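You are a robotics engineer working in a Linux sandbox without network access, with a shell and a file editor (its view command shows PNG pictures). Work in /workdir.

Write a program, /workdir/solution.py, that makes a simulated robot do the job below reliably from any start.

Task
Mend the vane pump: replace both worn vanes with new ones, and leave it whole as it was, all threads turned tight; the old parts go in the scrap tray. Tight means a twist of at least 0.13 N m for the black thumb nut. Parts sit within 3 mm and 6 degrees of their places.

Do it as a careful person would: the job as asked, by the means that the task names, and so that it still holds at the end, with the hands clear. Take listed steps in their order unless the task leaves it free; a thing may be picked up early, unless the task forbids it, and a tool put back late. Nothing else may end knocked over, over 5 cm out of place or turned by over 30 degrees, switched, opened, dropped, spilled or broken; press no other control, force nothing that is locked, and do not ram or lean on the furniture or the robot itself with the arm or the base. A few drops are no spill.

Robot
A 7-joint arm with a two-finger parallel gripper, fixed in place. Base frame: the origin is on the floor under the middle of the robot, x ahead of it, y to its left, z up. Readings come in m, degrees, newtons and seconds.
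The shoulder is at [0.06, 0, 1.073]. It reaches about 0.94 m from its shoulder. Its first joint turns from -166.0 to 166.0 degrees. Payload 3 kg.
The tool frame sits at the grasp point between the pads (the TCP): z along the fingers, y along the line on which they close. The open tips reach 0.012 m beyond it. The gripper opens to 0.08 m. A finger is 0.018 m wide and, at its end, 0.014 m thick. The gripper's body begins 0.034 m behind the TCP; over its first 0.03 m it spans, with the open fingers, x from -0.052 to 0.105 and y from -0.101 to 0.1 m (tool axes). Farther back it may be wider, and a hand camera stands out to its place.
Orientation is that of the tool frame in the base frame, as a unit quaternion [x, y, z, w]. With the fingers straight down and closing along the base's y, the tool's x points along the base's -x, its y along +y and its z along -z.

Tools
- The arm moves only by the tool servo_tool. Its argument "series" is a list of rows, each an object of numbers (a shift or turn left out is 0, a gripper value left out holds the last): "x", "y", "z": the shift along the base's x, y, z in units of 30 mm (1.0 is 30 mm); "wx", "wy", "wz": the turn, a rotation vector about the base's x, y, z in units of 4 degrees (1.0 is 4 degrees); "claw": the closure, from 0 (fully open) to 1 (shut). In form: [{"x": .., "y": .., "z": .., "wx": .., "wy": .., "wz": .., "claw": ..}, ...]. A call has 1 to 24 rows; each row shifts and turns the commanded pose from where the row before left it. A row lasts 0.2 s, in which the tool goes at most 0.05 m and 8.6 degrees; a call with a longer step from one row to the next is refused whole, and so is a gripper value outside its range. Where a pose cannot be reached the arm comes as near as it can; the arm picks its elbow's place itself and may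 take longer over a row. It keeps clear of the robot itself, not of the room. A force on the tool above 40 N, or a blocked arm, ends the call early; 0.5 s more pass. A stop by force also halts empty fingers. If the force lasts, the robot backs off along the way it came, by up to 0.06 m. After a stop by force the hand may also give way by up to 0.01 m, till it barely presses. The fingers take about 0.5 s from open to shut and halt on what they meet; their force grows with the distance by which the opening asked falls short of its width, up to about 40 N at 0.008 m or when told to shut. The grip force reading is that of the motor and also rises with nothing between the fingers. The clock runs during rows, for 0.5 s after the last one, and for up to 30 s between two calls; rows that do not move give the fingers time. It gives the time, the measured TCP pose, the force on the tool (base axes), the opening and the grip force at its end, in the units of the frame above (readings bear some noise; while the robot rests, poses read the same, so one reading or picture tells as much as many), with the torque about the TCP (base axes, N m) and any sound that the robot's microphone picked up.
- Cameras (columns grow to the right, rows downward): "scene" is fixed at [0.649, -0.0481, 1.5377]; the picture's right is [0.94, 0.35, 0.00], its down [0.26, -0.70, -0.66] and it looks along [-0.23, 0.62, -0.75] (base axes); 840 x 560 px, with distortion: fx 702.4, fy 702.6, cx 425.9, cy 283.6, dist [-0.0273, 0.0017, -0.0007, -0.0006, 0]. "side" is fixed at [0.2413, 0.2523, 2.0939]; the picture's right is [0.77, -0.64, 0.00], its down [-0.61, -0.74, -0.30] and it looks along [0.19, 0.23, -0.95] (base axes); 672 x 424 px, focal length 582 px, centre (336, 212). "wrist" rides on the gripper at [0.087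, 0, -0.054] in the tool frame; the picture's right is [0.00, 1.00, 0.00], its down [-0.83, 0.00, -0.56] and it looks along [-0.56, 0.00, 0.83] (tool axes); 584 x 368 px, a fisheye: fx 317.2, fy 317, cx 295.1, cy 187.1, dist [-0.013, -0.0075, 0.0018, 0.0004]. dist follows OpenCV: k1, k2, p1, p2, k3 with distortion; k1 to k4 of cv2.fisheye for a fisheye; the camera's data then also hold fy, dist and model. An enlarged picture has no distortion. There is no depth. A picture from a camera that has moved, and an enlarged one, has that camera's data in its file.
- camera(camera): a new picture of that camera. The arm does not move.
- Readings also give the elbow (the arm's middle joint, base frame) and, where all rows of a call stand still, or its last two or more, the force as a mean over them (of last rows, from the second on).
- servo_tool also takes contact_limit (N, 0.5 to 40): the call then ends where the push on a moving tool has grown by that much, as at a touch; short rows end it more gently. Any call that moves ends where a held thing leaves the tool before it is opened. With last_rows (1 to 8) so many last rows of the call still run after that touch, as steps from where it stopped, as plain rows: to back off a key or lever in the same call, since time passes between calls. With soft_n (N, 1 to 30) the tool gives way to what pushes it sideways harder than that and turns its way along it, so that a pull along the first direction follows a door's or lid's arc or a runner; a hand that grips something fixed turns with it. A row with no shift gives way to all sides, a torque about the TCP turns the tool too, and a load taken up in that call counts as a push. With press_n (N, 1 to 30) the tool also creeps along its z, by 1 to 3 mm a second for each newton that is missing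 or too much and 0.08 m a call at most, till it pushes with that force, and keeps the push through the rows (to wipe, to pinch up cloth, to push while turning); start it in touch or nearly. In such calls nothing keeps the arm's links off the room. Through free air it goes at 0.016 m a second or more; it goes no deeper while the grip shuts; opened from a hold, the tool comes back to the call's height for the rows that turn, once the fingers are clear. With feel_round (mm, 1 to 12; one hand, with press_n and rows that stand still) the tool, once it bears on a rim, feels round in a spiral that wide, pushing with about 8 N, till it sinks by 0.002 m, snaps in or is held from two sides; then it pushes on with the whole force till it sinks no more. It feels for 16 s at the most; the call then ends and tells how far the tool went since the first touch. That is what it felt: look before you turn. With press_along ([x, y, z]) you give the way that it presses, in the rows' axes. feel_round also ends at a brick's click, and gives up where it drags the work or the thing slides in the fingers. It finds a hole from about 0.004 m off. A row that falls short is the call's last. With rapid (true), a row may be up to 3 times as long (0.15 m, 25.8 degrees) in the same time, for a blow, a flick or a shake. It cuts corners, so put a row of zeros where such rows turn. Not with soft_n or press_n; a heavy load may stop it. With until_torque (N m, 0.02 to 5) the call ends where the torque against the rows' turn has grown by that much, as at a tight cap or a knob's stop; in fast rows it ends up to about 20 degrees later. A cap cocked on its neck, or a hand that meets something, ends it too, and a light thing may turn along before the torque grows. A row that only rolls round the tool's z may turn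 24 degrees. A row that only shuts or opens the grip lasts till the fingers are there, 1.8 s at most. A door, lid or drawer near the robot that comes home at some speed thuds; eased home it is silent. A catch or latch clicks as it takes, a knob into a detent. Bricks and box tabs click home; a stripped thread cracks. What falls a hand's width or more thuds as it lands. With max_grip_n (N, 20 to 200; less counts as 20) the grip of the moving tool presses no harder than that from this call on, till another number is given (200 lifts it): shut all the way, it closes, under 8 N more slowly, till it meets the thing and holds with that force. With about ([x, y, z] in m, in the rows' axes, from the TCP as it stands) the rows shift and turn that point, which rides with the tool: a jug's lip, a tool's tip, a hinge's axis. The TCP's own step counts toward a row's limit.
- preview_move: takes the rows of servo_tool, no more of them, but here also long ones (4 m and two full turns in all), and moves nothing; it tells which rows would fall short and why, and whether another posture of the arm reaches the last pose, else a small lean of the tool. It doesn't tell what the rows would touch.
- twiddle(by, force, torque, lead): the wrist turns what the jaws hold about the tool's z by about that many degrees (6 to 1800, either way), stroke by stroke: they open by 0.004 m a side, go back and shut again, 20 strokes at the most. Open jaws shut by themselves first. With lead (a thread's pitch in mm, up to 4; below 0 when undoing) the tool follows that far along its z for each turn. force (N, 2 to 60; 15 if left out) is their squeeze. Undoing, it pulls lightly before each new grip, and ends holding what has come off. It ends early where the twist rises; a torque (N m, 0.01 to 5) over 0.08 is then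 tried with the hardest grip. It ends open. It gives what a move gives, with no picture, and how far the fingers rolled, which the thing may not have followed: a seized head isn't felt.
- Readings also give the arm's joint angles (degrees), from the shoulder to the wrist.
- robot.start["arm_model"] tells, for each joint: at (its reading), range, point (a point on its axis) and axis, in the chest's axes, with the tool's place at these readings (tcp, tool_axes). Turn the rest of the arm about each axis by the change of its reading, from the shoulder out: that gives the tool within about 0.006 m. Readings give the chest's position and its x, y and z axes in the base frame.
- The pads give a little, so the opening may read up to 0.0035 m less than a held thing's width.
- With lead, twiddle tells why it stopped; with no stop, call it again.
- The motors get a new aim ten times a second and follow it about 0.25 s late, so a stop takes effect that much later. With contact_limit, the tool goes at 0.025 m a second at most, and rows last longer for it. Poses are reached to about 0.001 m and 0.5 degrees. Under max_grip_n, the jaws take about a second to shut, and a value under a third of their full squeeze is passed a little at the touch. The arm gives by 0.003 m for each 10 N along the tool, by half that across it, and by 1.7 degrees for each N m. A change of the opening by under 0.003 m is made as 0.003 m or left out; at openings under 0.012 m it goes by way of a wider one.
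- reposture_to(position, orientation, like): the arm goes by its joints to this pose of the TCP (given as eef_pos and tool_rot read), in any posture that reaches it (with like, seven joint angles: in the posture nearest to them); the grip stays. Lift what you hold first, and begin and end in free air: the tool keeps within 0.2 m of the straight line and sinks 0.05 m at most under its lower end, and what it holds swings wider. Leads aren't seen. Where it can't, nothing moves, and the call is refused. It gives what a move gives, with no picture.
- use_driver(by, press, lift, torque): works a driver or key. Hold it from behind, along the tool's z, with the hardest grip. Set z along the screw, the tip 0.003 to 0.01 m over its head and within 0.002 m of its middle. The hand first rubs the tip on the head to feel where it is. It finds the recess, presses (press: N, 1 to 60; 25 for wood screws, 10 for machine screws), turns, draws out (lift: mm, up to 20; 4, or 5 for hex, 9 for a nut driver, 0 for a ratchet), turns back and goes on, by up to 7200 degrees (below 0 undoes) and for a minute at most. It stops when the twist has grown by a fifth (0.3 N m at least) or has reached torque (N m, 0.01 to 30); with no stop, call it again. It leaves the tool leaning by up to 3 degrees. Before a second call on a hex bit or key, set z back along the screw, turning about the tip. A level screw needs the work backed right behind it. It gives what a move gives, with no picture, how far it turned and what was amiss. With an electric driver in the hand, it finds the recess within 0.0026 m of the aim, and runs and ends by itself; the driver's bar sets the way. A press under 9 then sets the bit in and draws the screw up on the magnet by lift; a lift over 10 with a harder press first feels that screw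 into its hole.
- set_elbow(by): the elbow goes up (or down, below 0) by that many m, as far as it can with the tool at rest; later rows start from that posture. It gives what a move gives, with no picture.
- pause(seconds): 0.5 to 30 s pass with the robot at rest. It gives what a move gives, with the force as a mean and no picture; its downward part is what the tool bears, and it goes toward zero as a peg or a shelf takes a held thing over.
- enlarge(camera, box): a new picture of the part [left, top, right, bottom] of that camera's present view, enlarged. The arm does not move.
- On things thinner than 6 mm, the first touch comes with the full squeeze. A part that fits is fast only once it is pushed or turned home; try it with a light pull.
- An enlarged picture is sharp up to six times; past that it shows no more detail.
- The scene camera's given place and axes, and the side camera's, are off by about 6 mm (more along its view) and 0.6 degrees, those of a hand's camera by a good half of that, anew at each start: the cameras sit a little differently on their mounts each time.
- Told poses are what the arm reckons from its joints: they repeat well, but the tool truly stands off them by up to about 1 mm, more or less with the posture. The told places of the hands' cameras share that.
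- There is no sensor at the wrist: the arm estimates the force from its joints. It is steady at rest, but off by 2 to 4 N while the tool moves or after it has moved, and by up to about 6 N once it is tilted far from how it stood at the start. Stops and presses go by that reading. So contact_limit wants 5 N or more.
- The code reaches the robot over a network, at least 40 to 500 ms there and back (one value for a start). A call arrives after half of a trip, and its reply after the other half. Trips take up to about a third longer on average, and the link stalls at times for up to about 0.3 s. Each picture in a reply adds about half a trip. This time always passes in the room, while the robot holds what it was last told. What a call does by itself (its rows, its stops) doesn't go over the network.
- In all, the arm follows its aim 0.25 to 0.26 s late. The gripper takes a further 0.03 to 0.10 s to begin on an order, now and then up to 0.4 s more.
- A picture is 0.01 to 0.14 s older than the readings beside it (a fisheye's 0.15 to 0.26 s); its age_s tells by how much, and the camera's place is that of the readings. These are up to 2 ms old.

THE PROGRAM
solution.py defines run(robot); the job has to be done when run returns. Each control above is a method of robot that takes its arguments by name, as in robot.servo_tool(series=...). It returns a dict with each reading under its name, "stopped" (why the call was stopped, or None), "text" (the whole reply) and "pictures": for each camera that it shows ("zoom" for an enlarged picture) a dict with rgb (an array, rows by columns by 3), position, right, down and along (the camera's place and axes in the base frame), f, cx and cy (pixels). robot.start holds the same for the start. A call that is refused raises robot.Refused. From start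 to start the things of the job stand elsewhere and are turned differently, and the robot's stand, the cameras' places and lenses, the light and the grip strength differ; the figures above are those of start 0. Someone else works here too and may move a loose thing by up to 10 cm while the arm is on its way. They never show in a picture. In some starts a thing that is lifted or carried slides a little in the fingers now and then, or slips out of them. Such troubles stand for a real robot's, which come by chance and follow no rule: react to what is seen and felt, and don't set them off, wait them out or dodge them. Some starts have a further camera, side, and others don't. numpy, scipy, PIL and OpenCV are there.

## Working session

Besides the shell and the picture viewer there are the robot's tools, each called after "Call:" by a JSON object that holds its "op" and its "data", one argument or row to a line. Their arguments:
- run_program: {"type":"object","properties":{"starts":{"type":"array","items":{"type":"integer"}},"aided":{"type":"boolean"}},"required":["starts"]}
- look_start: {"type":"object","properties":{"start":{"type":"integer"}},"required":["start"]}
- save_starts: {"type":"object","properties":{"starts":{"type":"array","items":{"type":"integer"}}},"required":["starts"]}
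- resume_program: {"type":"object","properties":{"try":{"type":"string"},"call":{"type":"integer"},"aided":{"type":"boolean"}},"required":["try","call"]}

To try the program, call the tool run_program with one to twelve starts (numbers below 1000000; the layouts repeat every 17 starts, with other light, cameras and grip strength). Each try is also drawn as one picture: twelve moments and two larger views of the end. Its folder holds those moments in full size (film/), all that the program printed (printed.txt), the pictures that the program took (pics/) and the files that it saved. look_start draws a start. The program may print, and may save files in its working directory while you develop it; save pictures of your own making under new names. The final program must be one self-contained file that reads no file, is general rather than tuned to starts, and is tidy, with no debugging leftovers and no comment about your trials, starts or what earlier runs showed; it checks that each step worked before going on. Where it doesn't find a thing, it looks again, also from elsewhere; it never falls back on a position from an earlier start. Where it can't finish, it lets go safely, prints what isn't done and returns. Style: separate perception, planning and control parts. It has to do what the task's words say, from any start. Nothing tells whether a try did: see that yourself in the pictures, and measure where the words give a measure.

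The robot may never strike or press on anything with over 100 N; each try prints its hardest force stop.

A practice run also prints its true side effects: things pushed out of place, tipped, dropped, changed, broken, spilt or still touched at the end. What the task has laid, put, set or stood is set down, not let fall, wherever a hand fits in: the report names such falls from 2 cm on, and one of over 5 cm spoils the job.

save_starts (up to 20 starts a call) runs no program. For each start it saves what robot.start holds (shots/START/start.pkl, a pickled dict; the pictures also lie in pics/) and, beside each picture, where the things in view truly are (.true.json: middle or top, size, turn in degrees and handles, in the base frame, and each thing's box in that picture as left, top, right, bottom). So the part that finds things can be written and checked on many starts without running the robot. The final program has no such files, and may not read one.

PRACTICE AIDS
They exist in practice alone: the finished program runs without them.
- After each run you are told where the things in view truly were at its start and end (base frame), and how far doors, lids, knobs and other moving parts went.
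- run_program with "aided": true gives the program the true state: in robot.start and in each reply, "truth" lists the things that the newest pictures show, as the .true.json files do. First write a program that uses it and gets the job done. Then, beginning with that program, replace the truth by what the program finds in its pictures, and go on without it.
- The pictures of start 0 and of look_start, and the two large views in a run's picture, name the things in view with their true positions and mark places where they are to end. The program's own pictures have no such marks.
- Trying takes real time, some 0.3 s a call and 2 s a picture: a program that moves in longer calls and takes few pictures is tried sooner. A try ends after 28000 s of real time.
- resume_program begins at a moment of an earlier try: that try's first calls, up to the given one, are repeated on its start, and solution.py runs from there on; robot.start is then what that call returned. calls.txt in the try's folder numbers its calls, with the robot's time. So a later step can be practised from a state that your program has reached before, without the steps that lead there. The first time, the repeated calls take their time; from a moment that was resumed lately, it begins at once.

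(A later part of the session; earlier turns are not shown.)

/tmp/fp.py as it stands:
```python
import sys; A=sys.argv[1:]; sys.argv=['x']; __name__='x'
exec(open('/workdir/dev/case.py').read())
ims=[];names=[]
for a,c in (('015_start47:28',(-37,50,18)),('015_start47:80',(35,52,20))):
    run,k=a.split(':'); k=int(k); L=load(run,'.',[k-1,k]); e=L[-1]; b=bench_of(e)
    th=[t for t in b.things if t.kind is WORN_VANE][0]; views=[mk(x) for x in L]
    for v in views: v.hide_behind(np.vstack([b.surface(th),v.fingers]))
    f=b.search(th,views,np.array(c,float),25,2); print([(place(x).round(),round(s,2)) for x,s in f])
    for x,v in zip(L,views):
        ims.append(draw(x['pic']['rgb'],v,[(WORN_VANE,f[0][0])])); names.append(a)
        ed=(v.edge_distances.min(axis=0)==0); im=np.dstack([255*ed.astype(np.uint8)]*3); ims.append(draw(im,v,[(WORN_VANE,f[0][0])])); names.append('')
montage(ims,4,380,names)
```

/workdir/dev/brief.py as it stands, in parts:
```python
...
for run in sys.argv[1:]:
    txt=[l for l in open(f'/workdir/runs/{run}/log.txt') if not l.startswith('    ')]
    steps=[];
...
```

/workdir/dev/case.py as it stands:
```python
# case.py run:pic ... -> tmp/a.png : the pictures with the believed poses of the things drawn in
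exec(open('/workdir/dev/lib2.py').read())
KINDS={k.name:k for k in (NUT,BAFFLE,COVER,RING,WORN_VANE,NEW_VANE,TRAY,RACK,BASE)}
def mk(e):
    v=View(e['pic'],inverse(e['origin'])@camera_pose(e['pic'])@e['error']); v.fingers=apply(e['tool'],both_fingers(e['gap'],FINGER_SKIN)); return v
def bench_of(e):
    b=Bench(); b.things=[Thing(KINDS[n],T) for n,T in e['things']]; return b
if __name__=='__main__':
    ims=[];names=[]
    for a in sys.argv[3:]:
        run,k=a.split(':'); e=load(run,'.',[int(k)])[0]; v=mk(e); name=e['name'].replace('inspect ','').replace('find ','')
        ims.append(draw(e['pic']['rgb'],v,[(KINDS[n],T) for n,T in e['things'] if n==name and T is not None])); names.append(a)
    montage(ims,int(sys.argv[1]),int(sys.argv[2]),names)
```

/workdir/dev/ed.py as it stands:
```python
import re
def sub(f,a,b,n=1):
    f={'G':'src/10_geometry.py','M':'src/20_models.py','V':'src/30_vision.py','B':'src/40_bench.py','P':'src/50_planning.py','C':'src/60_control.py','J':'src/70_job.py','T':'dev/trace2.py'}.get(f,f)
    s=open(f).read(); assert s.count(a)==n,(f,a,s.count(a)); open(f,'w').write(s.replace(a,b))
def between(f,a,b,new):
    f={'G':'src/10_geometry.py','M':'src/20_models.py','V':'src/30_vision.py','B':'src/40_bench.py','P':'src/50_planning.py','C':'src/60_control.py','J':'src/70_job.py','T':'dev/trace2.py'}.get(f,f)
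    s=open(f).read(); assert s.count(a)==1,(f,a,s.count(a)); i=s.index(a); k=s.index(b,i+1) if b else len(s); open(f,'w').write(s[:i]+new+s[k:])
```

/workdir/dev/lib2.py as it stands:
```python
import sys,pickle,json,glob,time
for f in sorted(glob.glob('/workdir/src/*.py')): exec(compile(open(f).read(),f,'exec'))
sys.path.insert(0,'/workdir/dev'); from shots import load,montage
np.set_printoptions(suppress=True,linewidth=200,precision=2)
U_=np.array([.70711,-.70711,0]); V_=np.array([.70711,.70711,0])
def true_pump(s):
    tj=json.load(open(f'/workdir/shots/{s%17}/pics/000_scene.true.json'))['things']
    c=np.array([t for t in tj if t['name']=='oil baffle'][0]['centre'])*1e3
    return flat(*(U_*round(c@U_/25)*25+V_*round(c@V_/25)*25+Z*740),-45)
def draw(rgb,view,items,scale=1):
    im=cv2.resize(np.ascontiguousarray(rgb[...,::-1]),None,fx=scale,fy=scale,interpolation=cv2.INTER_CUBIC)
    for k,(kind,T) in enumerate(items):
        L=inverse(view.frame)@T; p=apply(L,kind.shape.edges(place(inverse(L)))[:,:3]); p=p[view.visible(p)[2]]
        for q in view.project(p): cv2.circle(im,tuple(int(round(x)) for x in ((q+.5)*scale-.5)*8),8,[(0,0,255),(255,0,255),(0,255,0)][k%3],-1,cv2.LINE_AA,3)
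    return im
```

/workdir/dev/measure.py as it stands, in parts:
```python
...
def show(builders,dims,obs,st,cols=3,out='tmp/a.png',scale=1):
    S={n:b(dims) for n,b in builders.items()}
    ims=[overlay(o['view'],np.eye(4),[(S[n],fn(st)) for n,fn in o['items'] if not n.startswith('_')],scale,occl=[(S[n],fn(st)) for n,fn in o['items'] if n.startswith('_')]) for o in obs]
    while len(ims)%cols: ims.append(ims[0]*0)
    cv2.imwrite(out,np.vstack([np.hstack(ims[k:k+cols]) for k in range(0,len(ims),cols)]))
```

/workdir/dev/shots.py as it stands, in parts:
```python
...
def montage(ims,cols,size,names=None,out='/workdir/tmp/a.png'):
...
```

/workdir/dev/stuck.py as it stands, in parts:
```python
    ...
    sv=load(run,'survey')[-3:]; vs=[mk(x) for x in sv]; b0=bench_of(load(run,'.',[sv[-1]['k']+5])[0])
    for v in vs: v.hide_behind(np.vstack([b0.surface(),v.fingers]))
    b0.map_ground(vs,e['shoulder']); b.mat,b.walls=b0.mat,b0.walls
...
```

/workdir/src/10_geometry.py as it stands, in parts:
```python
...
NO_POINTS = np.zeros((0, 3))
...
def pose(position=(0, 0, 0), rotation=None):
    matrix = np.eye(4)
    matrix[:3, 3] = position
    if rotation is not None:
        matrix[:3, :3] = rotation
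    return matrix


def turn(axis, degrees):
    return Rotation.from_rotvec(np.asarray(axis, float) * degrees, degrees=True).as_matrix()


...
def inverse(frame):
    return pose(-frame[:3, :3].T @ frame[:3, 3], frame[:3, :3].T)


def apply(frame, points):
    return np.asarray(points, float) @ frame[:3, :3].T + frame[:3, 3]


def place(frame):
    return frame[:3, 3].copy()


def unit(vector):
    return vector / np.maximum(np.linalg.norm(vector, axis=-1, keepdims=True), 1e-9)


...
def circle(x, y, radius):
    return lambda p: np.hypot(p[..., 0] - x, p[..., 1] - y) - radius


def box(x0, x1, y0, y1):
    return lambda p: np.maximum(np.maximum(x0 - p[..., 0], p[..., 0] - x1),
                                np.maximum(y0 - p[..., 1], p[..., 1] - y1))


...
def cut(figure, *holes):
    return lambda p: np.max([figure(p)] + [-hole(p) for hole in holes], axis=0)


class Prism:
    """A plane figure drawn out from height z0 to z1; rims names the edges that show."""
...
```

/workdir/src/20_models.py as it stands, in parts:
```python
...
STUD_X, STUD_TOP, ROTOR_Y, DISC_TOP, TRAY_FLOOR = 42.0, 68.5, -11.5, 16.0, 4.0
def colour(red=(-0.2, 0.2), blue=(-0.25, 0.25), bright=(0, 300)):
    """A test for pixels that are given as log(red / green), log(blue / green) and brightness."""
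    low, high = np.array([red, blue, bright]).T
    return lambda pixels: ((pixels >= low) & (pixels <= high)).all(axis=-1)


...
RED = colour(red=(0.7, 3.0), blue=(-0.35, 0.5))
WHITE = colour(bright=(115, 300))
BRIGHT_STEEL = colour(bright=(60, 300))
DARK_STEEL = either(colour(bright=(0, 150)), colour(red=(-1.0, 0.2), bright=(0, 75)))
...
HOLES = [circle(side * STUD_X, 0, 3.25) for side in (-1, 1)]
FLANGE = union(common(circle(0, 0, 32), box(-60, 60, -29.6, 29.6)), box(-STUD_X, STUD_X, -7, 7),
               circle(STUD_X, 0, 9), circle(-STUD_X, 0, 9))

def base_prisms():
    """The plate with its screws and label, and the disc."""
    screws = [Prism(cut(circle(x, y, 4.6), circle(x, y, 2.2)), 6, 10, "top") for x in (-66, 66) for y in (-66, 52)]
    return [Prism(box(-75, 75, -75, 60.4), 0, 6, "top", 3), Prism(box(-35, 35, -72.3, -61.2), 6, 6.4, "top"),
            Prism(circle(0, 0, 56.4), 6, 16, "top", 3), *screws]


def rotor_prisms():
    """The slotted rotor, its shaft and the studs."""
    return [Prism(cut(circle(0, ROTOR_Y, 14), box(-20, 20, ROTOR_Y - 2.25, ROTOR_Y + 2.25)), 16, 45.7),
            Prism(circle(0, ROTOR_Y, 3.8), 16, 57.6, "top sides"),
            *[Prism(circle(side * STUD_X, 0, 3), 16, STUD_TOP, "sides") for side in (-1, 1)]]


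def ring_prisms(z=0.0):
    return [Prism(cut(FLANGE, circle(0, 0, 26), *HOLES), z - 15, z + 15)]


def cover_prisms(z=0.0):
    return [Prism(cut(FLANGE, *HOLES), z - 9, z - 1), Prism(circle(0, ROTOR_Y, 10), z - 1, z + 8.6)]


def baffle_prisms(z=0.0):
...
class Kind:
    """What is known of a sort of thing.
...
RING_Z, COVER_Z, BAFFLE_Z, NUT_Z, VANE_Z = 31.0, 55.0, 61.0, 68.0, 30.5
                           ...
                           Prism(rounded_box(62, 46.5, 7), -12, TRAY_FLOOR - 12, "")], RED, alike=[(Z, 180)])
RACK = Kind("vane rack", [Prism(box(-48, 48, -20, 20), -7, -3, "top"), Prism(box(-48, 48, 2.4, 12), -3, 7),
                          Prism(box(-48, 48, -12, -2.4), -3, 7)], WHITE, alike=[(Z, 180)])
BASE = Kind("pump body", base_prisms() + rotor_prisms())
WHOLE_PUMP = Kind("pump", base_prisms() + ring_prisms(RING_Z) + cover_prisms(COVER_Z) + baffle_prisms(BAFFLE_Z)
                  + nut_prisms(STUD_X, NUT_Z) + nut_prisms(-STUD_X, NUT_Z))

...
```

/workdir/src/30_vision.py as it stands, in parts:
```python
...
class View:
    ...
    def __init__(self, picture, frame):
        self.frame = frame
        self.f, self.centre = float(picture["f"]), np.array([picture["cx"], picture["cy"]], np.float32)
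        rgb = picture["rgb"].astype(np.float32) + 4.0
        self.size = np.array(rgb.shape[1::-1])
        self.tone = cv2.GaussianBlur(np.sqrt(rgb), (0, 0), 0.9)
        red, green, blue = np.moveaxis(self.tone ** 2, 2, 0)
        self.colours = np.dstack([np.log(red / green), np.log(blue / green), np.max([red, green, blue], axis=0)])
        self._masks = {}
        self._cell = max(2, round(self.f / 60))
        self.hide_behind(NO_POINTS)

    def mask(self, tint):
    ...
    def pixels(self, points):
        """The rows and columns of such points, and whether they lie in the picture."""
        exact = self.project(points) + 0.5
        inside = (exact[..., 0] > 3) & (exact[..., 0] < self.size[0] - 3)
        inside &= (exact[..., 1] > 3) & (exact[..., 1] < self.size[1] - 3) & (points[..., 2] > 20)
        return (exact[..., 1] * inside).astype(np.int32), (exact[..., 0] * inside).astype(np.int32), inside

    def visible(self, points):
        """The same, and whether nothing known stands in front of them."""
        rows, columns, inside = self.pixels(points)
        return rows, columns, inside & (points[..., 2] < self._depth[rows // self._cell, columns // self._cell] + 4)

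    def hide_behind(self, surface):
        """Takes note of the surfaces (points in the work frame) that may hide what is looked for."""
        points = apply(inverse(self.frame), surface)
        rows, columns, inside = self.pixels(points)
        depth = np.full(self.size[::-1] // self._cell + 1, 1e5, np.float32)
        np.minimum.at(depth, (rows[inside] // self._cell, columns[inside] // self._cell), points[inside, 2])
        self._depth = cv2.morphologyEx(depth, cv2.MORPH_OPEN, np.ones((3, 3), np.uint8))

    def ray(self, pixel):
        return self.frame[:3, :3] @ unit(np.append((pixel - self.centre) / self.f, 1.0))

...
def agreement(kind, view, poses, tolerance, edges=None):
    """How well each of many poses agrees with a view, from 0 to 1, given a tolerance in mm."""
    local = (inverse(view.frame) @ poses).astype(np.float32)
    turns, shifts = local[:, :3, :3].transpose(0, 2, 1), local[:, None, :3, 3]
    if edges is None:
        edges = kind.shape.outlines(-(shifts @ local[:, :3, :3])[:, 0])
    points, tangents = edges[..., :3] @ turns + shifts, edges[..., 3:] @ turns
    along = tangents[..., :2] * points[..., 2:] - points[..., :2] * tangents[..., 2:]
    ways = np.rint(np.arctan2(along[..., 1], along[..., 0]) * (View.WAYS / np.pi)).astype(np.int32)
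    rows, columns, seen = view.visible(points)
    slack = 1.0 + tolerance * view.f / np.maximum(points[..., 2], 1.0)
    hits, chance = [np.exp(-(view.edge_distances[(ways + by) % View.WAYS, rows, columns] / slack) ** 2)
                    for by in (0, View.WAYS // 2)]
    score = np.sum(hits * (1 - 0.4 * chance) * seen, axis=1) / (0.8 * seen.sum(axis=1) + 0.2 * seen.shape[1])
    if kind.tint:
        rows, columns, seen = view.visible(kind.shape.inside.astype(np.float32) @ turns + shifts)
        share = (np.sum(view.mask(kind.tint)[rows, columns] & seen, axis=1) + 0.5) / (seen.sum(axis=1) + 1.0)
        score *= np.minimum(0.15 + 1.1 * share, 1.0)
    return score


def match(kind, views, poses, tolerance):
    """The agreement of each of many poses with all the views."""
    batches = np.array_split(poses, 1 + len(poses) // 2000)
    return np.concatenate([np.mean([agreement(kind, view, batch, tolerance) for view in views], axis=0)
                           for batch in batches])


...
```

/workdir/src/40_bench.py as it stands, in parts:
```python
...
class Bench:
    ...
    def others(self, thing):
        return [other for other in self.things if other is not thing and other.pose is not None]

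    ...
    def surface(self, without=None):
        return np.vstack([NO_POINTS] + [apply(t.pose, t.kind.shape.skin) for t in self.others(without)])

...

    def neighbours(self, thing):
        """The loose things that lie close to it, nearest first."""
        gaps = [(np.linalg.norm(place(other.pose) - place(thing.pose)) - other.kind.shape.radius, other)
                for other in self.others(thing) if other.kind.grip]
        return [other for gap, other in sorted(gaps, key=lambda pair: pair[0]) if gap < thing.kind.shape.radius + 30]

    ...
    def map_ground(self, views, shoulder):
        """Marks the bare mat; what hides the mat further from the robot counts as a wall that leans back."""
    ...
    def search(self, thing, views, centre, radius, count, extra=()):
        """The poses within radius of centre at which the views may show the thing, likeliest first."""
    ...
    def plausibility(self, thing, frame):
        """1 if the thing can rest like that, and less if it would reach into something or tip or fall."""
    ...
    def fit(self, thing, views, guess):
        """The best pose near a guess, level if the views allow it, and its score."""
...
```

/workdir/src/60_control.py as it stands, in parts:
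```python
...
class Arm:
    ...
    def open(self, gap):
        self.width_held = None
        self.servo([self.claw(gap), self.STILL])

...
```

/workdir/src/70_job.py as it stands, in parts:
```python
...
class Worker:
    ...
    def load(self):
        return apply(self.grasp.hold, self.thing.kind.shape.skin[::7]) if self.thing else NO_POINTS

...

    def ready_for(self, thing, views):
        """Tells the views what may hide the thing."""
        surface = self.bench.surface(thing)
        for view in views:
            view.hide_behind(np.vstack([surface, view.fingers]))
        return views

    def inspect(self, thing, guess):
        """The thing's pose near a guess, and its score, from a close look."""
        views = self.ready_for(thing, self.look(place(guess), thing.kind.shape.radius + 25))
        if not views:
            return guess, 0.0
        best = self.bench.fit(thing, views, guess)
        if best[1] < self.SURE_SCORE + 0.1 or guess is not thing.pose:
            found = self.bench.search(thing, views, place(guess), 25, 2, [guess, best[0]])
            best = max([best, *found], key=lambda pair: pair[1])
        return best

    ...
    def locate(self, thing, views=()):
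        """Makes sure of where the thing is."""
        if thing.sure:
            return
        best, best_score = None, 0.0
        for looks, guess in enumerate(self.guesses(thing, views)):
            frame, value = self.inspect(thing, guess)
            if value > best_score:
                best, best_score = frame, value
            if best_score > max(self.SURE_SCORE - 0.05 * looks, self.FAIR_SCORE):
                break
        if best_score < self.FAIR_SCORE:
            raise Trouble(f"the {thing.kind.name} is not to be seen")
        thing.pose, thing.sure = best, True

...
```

View /workdir/tmp/a.png

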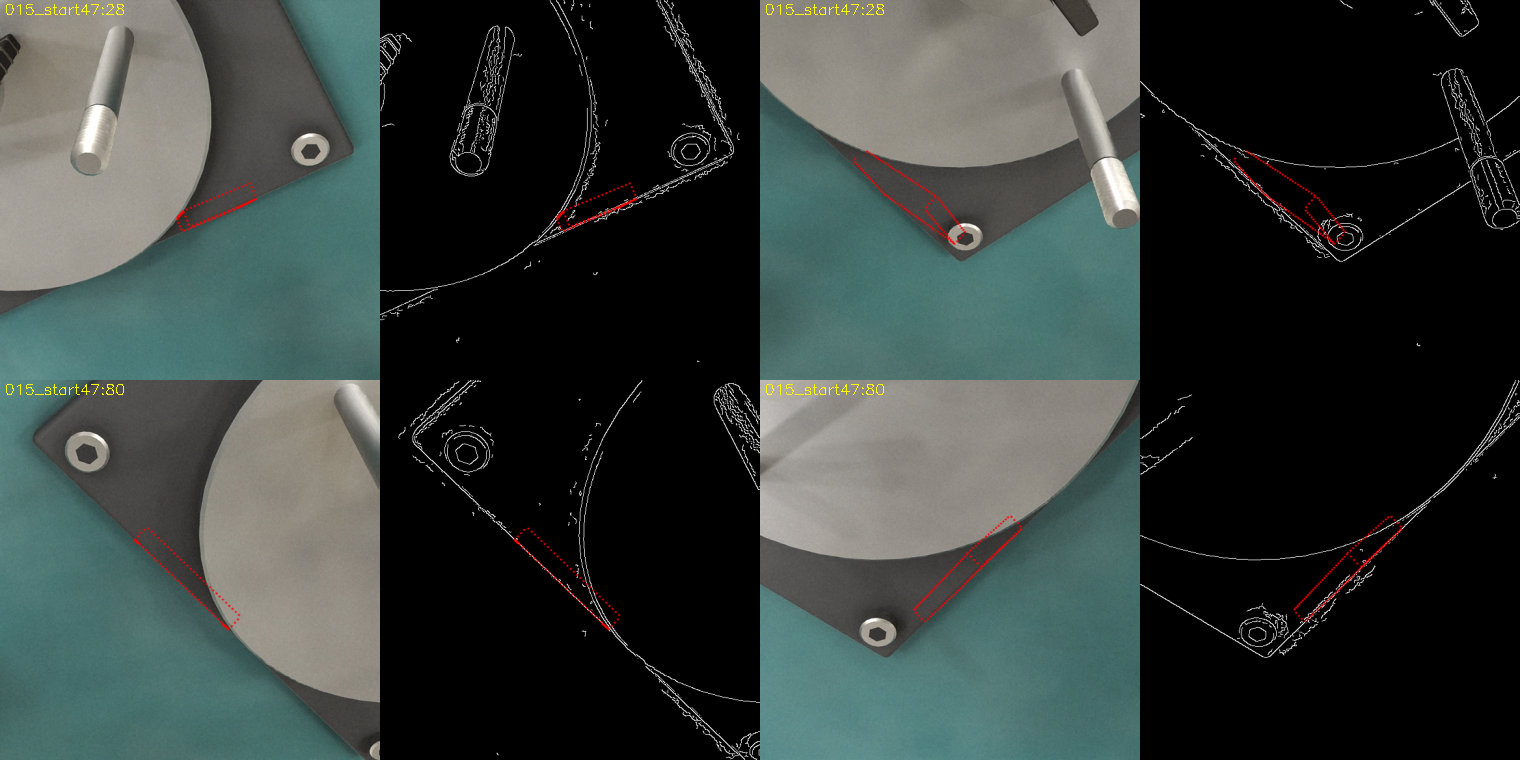

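```bash
cd /workdir && cat > /tmp/e.py <<'E'
exec(open('dev/ed.py').read())
sub('M','''    return [Prism(cut(FLANGE, *HOLES), z - 9, z - 1), Prism(circle(0, ROTOR_Y, 10), z - 1, z + 8.6)]''',
'''    boss, bore = circle(0, ROTOR_Y, 10), circle(0, ROTOR_Y, 4.3)
    return [Prism(cut(FLANGE, bore, *HOLES), z - 9, z - 1), Prism(cut(boss, bore), z - 1, z + 4, "bottom sides"),
            Prism(boss, z + 4, z + 8.6, "top sides")]''')
sub('V','''        self.hide_behind(NO_POINTS)
''','''        self.fingers = NO_POINTS
        self.expect([])
''')
between('V','    def hide_behind(self, surface):','    def ray(self','''    def expect(self, things):
        """Takes note of known things: they may hide what is looked for, and their edges say little about it."""
        to_camera = inverse(self.frame)
        points = apply(to_camera, np.vstack([self.fingers] + [apply(t.pose, t.kind.shape.skin) for t in things]))
        rows, columns, inside = self.pixels(points)
        depth = np.full(self.size[::-1] // self._cell + 1, 1e5, np.float32)
        np.minimum.at(depth, (rows[inside] // self._cell, columns[inside] // self._cell), points[inside, 2])
        self._depth = cv2.morphologyEx(depth, cv2.MORPH_OPEN, np.ones((3, 3), np.uint8))
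        self.weights = np.ones(self.size[::-1], np.float32)
        for thing in things:
            local = to_camera @ thing.pose
            edges = thing.kind.shape.edges(place(inverse(local)))
            points = apply(local, np.vstack([edges[:, :3] + step * edges[:, 3:] for step in (-1, 0, 1)]))
            rows, columns, seen = self.visible(points)
            for row, column, depth in zip(rows[seen], columns[seen], points[seen, 2]):
                cv2.circle(self.weights, (int(column), int(row)), 1 + int(1.5 * self.f / depth), 0.25, -1)

''')
sub('V','''    score = np.sum(hits * (1 - 0.4 * chance) * seen, axis=1) / (0.8 * seen.sum(axis=1) + 0.2 * seen.shape[1])
''','''    weights, share = view.weights[rows, columns] * seen, seen.mean(axis=1)
    score = np.sum(hits * (1 - 0.4 * chance) * weights, axis=1) / (weights.sum(axis=1) + 1e-6)
    score *= share / (0.8 * share + 0.2)
''')
between('J','    def ready_for(self, thing, views):','    def inspect(','')
sub('J','self.ready_for(','self.bench.ready_for(',5)
sub('B','''    def neighbours(self, thing):''','''    def ready_for(self, thing, views):
        """The views, once they have been told of all the other things."""
        for view in views:
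            view.expect(self.others(thing))
        return views

    def neighbours(self, thing):''')
sub('J','self.SURE_SCORE - 0.05 * looks','self.SURE_SCORE - 0.02 * looks')
sub('dev/stuck.py','for v in vs: v.hide_behind(np.vstack([b0.surface(),v.fingers]))','b0.ready_for(None,vs)')
sub('dev/stuck.py','for v in views: v.hide_behind(np.vstack([b.surface(th),v.fingers]))','b.ready_for(th,views)')
sub('/tmp/fp.py','for v in views: v.hide_behind(np.vstack([b.surface(th),v.fingers]))','b.ready_for(th,views)')
E
python /tmp/e.py && python /tmp/fp.py
cat > dev/rescore.py <<'E'
# re-scores the logged inspections with the present code: rescore.py run...
import sys,re; A=sys.argv[1:]; sys.argv=['x']; __name__='x'
exec(open('/workdir/dev/case.py').read())
for run in A:
    out=[]
    for l in open(f'/workdir/runs/{run}/log.txt'):
        m=re.match(r'  INSPECT (\w+ \w+) ([\d.]+) (\[.*?\]) h=(\S+) z=(\[.*?\])(?: TRUE err (\[.*?\]))?.*pic (\d+)',l)
        if not m: continue
        name,old,p,h,z,err,k=m[1],float(m[2]),np.array(eval(m[3])),float(m[4]),unit(np.array(eval(m[5]))),m[6] and np.abs(eval(m[6])).max(),int(m[7])
        L=load(run,'.',[k-1,k]); b=bench_of(L[-1]); views=[mk(x) for x in L]
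        c=[t for t in b.things if t.kind.name==name]
        # the one sought is the one whose pose changes next
        nxt=load(run,'.',[k+1]); 
        th=min(c,key=lambda t:1e3 if t.pose is None else np.linalg.norm(place(t.pose)-p))
        x=turn(Z,h)[:,0]
        if abs(z[2])>.3: x=unit(x-Z*(x@z)/z[2])
        else:
            xs=[unit(np.cross(np.cross(z,x+Z*s),z)) for s in (0,.5,-.5,2,-2,20)]; b.ready_for(th,views)
            x=max(xs,key=lambda x:score(th.kind,views,pose(p,np.column_stack([x,np.cross(z,x),z]))))
        T=pose(p,np.column_stack([x,np.cross(z,x),z])); t=time.time(); b.ready_for(th,views); t=time.time()-t
        F,s=b.fit(th,views,T)
        print(run,k,name.replace(' ','_'),old,round(s,2),err,np.round(p).tolist(),round(b.plausibility(th,F),2),round(t,2),flush=True)
E
(python dev/rescore.py 015_start47 015_start52 015_start39 015_start40 015_start36 015_start58 > /tmp/r1.txt &  python dev/rescore.py 015_start48 015_start50 015_start51 015_start54 015_start55 015_start63 > /tmp/r2.txt; wait)
cat /tmp/r1.txt /tmp/r2.txt | python -c "
import sys,numpy as np,collections
D=collections.defaultdict(list)
for l in sys.stdin:
    w=l.split(); err=None if w[5]=='None' else float(w[5]); good=err is not None and err<3.5
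    D[(w[2],good)].append((float(w[3]),float(w[4])))
    if good and float(w[4])<.62 or not good and float(w[4])>.42: print(l.strip())
for k,v in sorted(D.items()): v=np.array(v); print(k,len(v),'old',np.percentile(v[:,0],[0,10,50,100]).round(2),'new',np.percentile(v[:,1],[0,10,50,100]).round(2))
"
```

```text
[(array([-34.,  56.,  12.]), 0.4), (array([-52.,  58.,   8.]), 0.35)]
[(array([30., 50., 25.]), 0.36), (array([48., 55., 14.]), 0.27)]
015_start47 10 vane_rack 0.58 0.58 None [300.0, 70.0, 7.0] 1.0 0.23
015_start47 96 worn_vane 0.58 0.48 60.0 [36.0, 49.0, 20.0] 1.0 0.07
015_start47 164 worn_vane 0.63 0.54 69.5 [-16.0, 59.0, 11.0] 1.0 0.05
015_start47 194 worn_vane 0.44 0.48 None [61.0, 54.0, 2.0] 0.74 0.2
015_start47 230 worn_vane 0.6 0.72 75.8 [28.0, 65.0, 16.0] 1.0 0.25
015_start52 10 vane_rack 0.6 0.6 None [299.0, 68.0, 7.0] 1.0 0.08
015_start52 62 end_cover 0.67 0.46 9.8 [-0.0, -0.0, 45.0] 0.66 0.14
015_start52 72 end_cover 0.63 0.43 10.1 [-0.0, -0.0, 45.0] 0.64 0.06
015_start52 90 end_cover 0.61 0.61 9.5 [117.0, -143.0, 17.0] 0.8 0.15
015_start39 10 vane_rack 0.74 0.74 None [300.0, 70.0, 7.0] 1.0 0.16
015_start39 86 oil_baffle 0.51 0.63 4.0 [86.0, -28.0, 14.0] 1.0 0.2
015_start40 10 vane_rack 0.64 0.64 None [300.0, 70.0, 7.0] 1.0 0.1
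015_start36 10 vane_rack 0.69 0.62 None [299.0, 68.0, 7.0] 1.0 0.16
015_start58 10 vane_rack 0.66 0.58 None [299.0, 68.0, 7.0] 1.0 0.08
015_start48 10 vane_rack 0.66 0.65 None [300.0, 70.0, 7.0] 1.0 0.23
015_start48 26 end_cover 0.78 0.74 7.4 [-60.0, 20.0, 27.0] 1.0 0.24
015_start48 32 end_cover 0.83 0.8 7.4 [-58.0, 20.0, 28.0] 1.0 0.17
015_start48 36 end_cover 0.86 0.79 7.5 [-64.0, 22.0, 25.0] 0.98 0.05
015_start48 56 worn_vane 0.56 0.53 98.5 [-90.0, -9.0, 14.0] 1.0 0.25
015_start48 60 worn_vane 0.61 0.56 None [-90.0, -10.0, 10.0] 0.96 0.1
015_start48 66 worn_vane 0.52 0.52 42.9 [-190.0, -83.0, 19.0] 1.0 0.1
015_start50 10 vane_rack 0.65 0.65 None [300.0, 69.0, 7.0] 1.0 0.26
015_start51 10 vane_rack 0.51 0.51 None [300.0, 70.0, 7.0] 1.0 0.04
015_start51 86 end_cover 0.72 0.46 9.9 [-0.0, -0.0, 45.0] 0.61 0.3
015_start51 88 end_cover 0.67 0.46 9.8 [-0.0, -0.0, 45.0] 0.62 0.07
015_start54 10 vane_rack 0.46 0.45 None [300.0, 69.0, 7.0] 1.0 0.04
015_start54 70 end_cover 0.72 0.5 9.7 [-0.0, -0.0, 45.0] 0.65 0.11
015_start55 10 vane_rack 0.65 0.62 None [300.0, 69.0, 7.0] 1.0 0.24
015_start63 10 vane_rack 0.62 0.62 None [300.0, 70.0, 7.0] 1.0 0.23
015_start63 72 new_vane 0.74 0.75 None [-13.0, -12.0, 30.0] 1.0 0.05
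015_start63 82 stator_ring 0.93 0.93 None [-205.0, -124.0, 15.0] 1.0 0.04
015_start63 86 stator_ring 0.91 0.91 None [-188.0, -110.0, 15.0] 1.0 0.16
015_start63 88 stator_ring 0.86 0.86 None [0.0, -0.0, 31.0] 1.0 0.12
015_start63 90 end_cover 0.94 0.94 None [155.0, -75.0, 9.0] 1.0 0.14
015_start63 92 end_cover 0.64 0.87 None [-0.0, -0.0, 55.0] 1.0 0.06
015_start63 94 oil_baffle 0.86 0.86 None [114.0, 126.0, 7.0] 1.0 0.05
015_start63 96 oil_baffle 0.84 0.85 None [0.0, 0.0, 61.0] 1.0 0.07
015_start63 98 thumb_nut 0.86 0.86 None [-145.0, -188.0, 12.0] 1.0 0.1
015_start63 102 thumb_nut 0.7 0.7 None [174.0, -73.0, 12.0] 1.0 0.1
015_start63 104 thumb_nut 0.87 0.89 None [42.0, -0.0, 74.0] 1.0 0.09
015_start63 106 thumb_nut 0.88 0.89 None [42.0, -0.0, 68.0] 1.0 0.11
015_start63 108 thumb_nut 0.88 0.88 None [-111.0, -63.0, 12.0] 1.0 0.07
015_start63 110 thumb_nut 0.88 0.89 None [-42.0, -0.0, 74.0] 1.0 0.07
015_start63 112 thumb_nut 0.81 0.81 None [-42.0, -0.0, 68.0] 1.0 0.09
015_start63 114 worn_vane 0.67 0.67 None [-198.0, -29.0, 5.0] 1.0 0.04
015_start63 116 scrap_tray 0.73 0.74 None [-246.0, -12.0, 12.0] 1.0 0.09
015_start63 118 worn_vane 0.87 0.87 None [-265.0, -19.0, 19.0] 1.0 0.18
015_start63 120 scrap_tray 0.71 0.71 None [-247.0, -12.0, 12.0] 1.0 0.04
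('end_cover', False) 12 old [0.4  0.61 0.7  0.94] new [0.4  0.43 0.55 0.94]
('end_cover', True) 38 old [0.59 0.67 0.9  0.96] new [0.66 0.85 0.9  0.94]
('new_vane', False) 1 old [0.74 0.74 0.74 0.74] new [0.75 0.75 0.75 0.75]
('new_vane', True) 94 old [0.67 0.79 0.86 0.97] new [0.67 0.78 0.87 0.97]
('oil_baffle', False) 3 old [0.51 0.58 0.84 0.86] new [0.63 0.67 0.85 0.86]
('oil_baffle', True) 29 old [0.77 0.79 0.84 0.89] new [0.76 0.79 0.84 0.89]
('scrap_tray', False) 2 old [0.71 0.71 0.72 0.73] new [0.71 0.71 0.72 0.74]
('scrap_tray', True) 102 old [0.63 0.69 0.73 0.79] new [0.62 0.69 0.73 0.79]
('stator_ring', False) 4 old [0.18 0.38 0.88 0.93] new [0.18 0.38 0.88 0.93]
('stator_ring', True) 24 old [0.71 0.84 0.89 0.95] new [0.71 0.83 0.89 0.95]
('thumb_nut', False) 9 old [0.17 0.21 0.86 0.88] new [0.07 0.2  0.86 0.89]
('thumb_nut', True) 82 old [0.66 0.83 0.86 0.91] new [0.66 0.84 0.87 0.91]
('vane_rack', False) 18 old [0.   0.   0.59 0.74] new [0.   0.14 0.58 0.74]
('worn_vane', False) 67 old [0.05 0.32 0.44 0.87] new [0.06 0.18 0.3  0.87]
('worn_vane', True) 70 old [0.7  0.73 0.81 0.94] new [0.7  0.73 0.82 0.94]
```

```bash
cd /workdir && cat > dev/show.py <<'E'
# show.py cols size run:pic... : logged inspections, both views, with the pose drawn
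import sys,re; A=sys.argv[1:]; sys.argv=['x']; __name__='x'
exec(open('/workdir/dev/case.py').read())
def case(a):
    run,k=a.split(':'); k=int(k)
    l=[l for l in open(f'/workdir/runs/{run}/log.txt') if l.startswith('  INSPECT') and l.rstrip().endswith(f'pic {k}')][0]
    m=re.match(r'  INSPECT (\w+ \w+) ([\d.]+) (\[.*?\]) h=(\S+) z=(\[.*?\])',l)
    name,p,h,z=m[1],np.array(eval(m[3])),float(m[4]),unit(np.array(eval(m[5])))
    L=load(run,'.',[k-1,k]); b=bench_of(L[-1]); views=[mk(x) for x in L]
    th=min([t for t in b.things if t.kind.name==name],key=lambda t:1e3 if t.pose is None else np.linalg.norm(place(t.pose)-p))
    x=turn(Z,h)[:,0]; b.ready_for(th,views)
    if abs(z[2])>.3: x=unit(x-Z*(x@z)/z[2])
    else: x=max([unit(np.cross(np.cross(z,x+Z*s),z)) for s in (0,.5,-.5,2,-2,20)],key=lambda x:score(th.kind,views,pose(p,np.column_stack([x,np.cross(z,x),z]))))
    F,s=b.fit(th,views,pose(p,np.column_stack([x,np.cross(z,x),z])))
    return L,b,th,views,F,s
if A and A[0].isdigit():
    ims=[];names=[]
    for a in A[2:]:
        L,b,th,views,F,s=case(a)
        for x,v in zip(L,views): ims.append(draw(x['pic']['rgb'],v,[(th.kind,F)])); names.append(f'{a[4:]} {s:.2f} {score(th.kind,[v],F):.2f}')
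    montage(ims,int(A[0]),int(A[1]),names)
E
python dev/show.py 4 400 015_start54:10 015_start51:10 015_start47:230 015_start48:56 015_start48:66 015_start48:26
```

```text
(no output)
```

View /workdir/tmp/a.png

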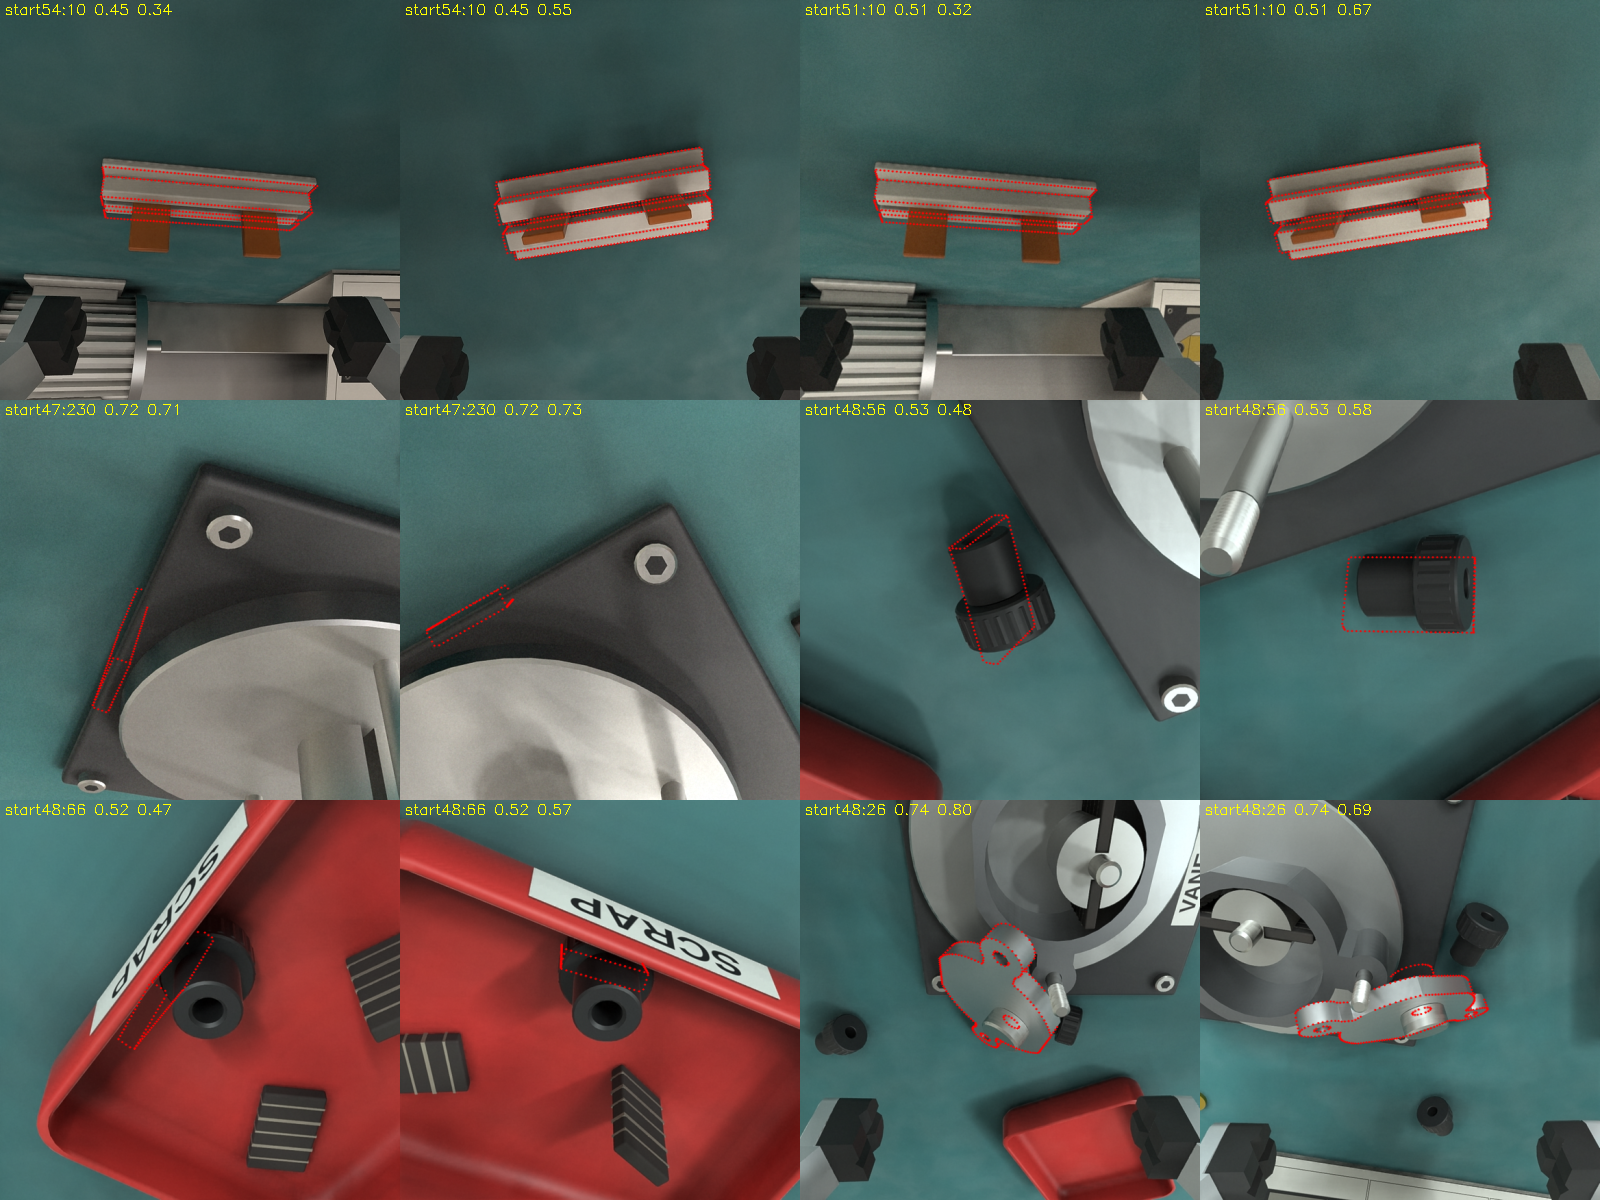

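```bash
cd /workdir && cat > /tmp/e.py <<'E'
exec(open('dev/ed.py').read())
sub('M','''def base_prisms():
    """The plate with its screws and label, and the disc."""''','''def base_prisms(rims):
    """The plate with its screws and label, and the disc."""''')
sub('M','Prism(box(-75, 75, -75, 60.4), 0, 6, "top", 3)','Prism(box(-75, 75, -75, 60.4), 0, 6, rims, 3)')
sub('M','Prism(circle(0, 0, 56.4), 6, 16, "top", 3)','Prism(circle(0, 0, 56.4), 6, 16, rims, 3)')
sub('M','base_prisms() + rotor_prisms()','base_prisms("top bottom") + rotor_prisms()')
sub('M','''base_prisms() + ring_prisms(RING_Z) + cover_prisms(COVER_Z) + baffle_prisms(BAFFLE_Z)
                  + nut_prisms''','''base_prisms("top") + ring_prisms(RING_Z) + cover_prisms(COVER_Z)
                  + baffle_prisms(BAFFLE_Z) + nut_prisms''')
sub('M','WHITE = colour(bright=(115, 300))\nBRIGHT_STEEL =','LIGHT_GREY =')
sub('M','BRIGHT_STEEL','LIGHT_GREY')
between('M','RACK = Kind(','BASE = Kind','''RACK = Kind("vane rack", [Prism(box(-48, 48, -20, 20), -7, -3, "top"), Prism(box(-48, 48, 2.4, 12), -3, 7, "top sides"),
                          Prism(box(-48, 48, -12, -2.4), -3, 7, "top sides")], LIGHT_GREY, alike=[(Z, 180)])
''')
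sub('J','max(self.SURE_SCORE - 0.02 * looks, self.FAIR_SCORE)','max(self.SURE_SCORE + 0.1 * self.variety - 0.02 * looks, self.FAIR_SCORE)')
E
python /tmp/e.py; cat > /tmp/rk.py <<'E'
import sys; sys.argv=['x']
exec(open('/workdir/dev/show.py').read())
import os
for run in sorted(os.listdir('/workdir/runs')):
    if run[:3] in ('013','015'):
        L,b,th,views,F,s=case(run+':10')
        sv=[mk(x) for x in load(run,'survey')[-3:]]; 
        b=bench_of(load(run,'.',[9])[0]); th=b.things[2]
        b.map_ground(b.ready_for(None,sv),L[0]['shoulder']); f=b.search(th,b.ready_for(th,sv),np.zeros(3),420,3)
        print(run,th.kind.name,round(s,2),place(F).round(1),[(place(x).round().tolist(),round(v,2)) for x,v in f])
print(case('015_start47:230')[-1])
E
python /tmp/rk.py; python dev/brief.py 015_start39 015_start48 015_start63 | grep -B1 'DRAG\|missed\|in the way\|not go' | cut -c1-1500
```

```text
013_start0 thumb nut 0.57 [299.7  72.7   7. ] [([-41.0, -0.0, 68.0], 0.59)]
013_start1 thumb nut 0.63 [300.1  69.4   7. ] [([-42.0, -0.0, 68.0], 0.61)]
013_start2 thumb nut 0.72 [299.3  65.3   7. ] [([-41.0, -0.0, 68.0], 0.63), ([41.0, 1.0, 68.0], 0.0)]
013_start3 thumb nut 0.63 [300.1  69.7   7. ] [([-42.0, -0.0, 68.0], 0.6), ([39.0, -2.0, 71.0], 0.0)]
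put a new vane in the rotor t=603.5 #232 | first: ! it slipped out of the fingers.
   I 0.83 [313,93,5] z[1.0,-0.02,0.01] e1 p42 | DRAG new vane [314.3,96.0,21.4] h=-74 z=[0,0,-1.0] by [20,35.0,0.0] | I 0.91 [315,102,2] z[1.0,0.01,0.0] e1 p44 | PICK h-90 z[0,0.24,-0.97] w29.0 o49.0 | PUT z[0,-0.24,-0.97] -> [-175,-145,2] z[-1.0,0,0.0] | I 0.67 [-175,-147,2] z[1.0,0,-0.0] e1 p46 | PICK h0 z[-0.53,0,-0.85] w17.0 o37.0 | PUT z[0.71,0.41,-0.57] -> [-175,-145,15] z[0.05,0.03,1.0] | I 0.94 [-175,-146,14] z[0,0,1.0] e1 p48 | PICK h-60 z[0,0,-1.0] w4.0 o24.0 | SABOTAGE new vane row 9/13 | ! it slipped out of the fingers. | I 0.90 [-32,-28,31] z[0,0,1.0] e1 p52 | PICK h-7 z[0,0,-1.0] w4.0 o24.0 | PUT z[0,0,-1.0] -> [-225,65,14] z[0,0,1.0] | SABOTAGE new vane row 1/15 | ! it slipped out of the fingers. | I 0.90 [-144,-30,8] z[1.0,-0.08,0.0] e1 p56 | PICK h-5 z[0.24,-0.02,-0.97] w4.0 o24.0 | PUT z[0,-0.24,-0.97] -> [-145,95,8] z[0,-1.0,0.0] | SABOTAGE new vane row 12/17 | ! it slipped out of the fingers. | I 0.91 [-146,79,8] z[0.19,-0.98,-0.0] e1 p60 | PICK h-79 z[-0.02,0.1,-0.99] w4.0 o24.0 | PUT z[0,0.1,-0.99] -> [-135,115,8] z[0,-1.0,-0.0] | I 0.92 [-136,115,8] z[-0.01,-1.0,-0.0] e2 p62 ...
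put the oil baffle back t=1124.2 #430 | first: ! it slipped out of the fingers.
   I 0.84 [63,-30,16] z[0.32,-0.08,0.94] e1 p82 | DRAG oil baffle [61.7,-37.3,41.9] h=-79 z=[0.02,-0.1,-0.99] by [40,0,0.0] | I 0.85 [83,-28,15] z[0.24,-0.1,0.97] e1 p84 | DRAG oil baffle [92.2,-22.2,35.9] h=-29 z=[0.09,-0.05,-0.99] by [39.0,-10,0.0] | I 0.51 [86,-28,14] z[0.09,0.11,0.99] e4 p86 | I 0.83 [84,-26,11] z[0.07,0.05,1.0] e1 p90 | PICK h41 z[-0.28,-0.23,-0.93] w46.0 o66.0 | PUT z[-0.24,-0.14,-0.96] -> [175,-35,7] z[0,0,1.0] | I 0.82 [176,-35,7] z[0,0,1.0] e1 p92 | PICK h-151 z[0,0,-1.0] w46.0 o66.0 | I 0.79 [0,0,60] z[0,0,1.0] e1 p94 
--
take the end cover off t=354.3 #130 | first: ! it slipped out of the fingers.
   I 0.78 [-60,20,27] z[0.37,-0.58,-0.72] e7 p26 | DRAG end cover [-64.4,20.8,66.1] h=-104 z=[0,0,-1.0] by [-35.0,20,0.0] | I 0.59 [-63,27,37] z[-0.4,0.49,0.78] e2 p28 | I 0.83 [-58,20,28] z[0.43,-0.56,-0.71] e7 p32 | DRAG end cover [-57.2,24.3,65.9] h=-117 z=[0,0,-1.0] by [-35.0,20,0.0] | I 0.86 [-64,22,25] z[0.5,-0.43,-0.75] e8 p36 | PICK h0 z[0.17,-0.46,-0.87] w18.0 o23.0 | PUT z[0,0,-1.0] -> [165,-55,16] z[0.34,0,-0.94] 
--
put a new vane in the rotor t=617.7 #230 | first: ! it slipped out of the fingers.
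   I 0.93 [47,4,30] z[0,0,1.0] e1 p52 | PICK h-9 z[0,0,-1.0] w4.0 o24.0 | SABOTAGE new vane row 16/27 | ! it slipped out of the fingers. | I 0.74 [28,6,18] z[0.41,0.91,0.0] e0 p56 | DRAG new vane [24.9,16.8,34.5] h=-126 z=[-0.4,-0.54,-0.74] by [20,35.0,0.0] | I 0.91 [49,40,15] z[0.34,0.88,-0.34] e1 p58 | DRAG new vane [44.5,38.1,33.8] h=41 z=[-0.16,-0.14,-0.98] by [0,40,0.0] | I 0.91 [50,41,16] z[-0.38,-0.9,0.2] e1 p62 | DRAG new vane [50.1,44.4,32.4] h=78 z=[0,0,-1.0] by [40,0,0.0] | I 0.92 [61,42,11] z[-0.41,-0.89,-0.2] e1 p66 | PICK h65 z[-0.19,-0.44,-0.88] w17.0 o37.0 | PUT z[0.66,0.38,-0.64] -> [-26,-38,30] z[0,0,-1.0] | I 0.90 [-26,-38,31] z[0,0,-1.0] e1 p68 | PICK h121 z[0,0,-1.0] w4.0 o14.0 | I 0.73 [-13,-12,33] z[0,0,-1.0] e2 p70 | PICK h1 z[0,0,-1.0] w4.0 o24.0 | I 0.74 [-13,-12,30] z[0,0,-1.0] e-1 p72 Traceback (most recent call last):
  File "/tmp/rk.py", line 6, in <module>
    L,b,th,views,F,s=case(run+':10')
                     ~~~~^^^^^^^^^^^
  File "<string>", line 6, in case
IndexError: list index out of range
```

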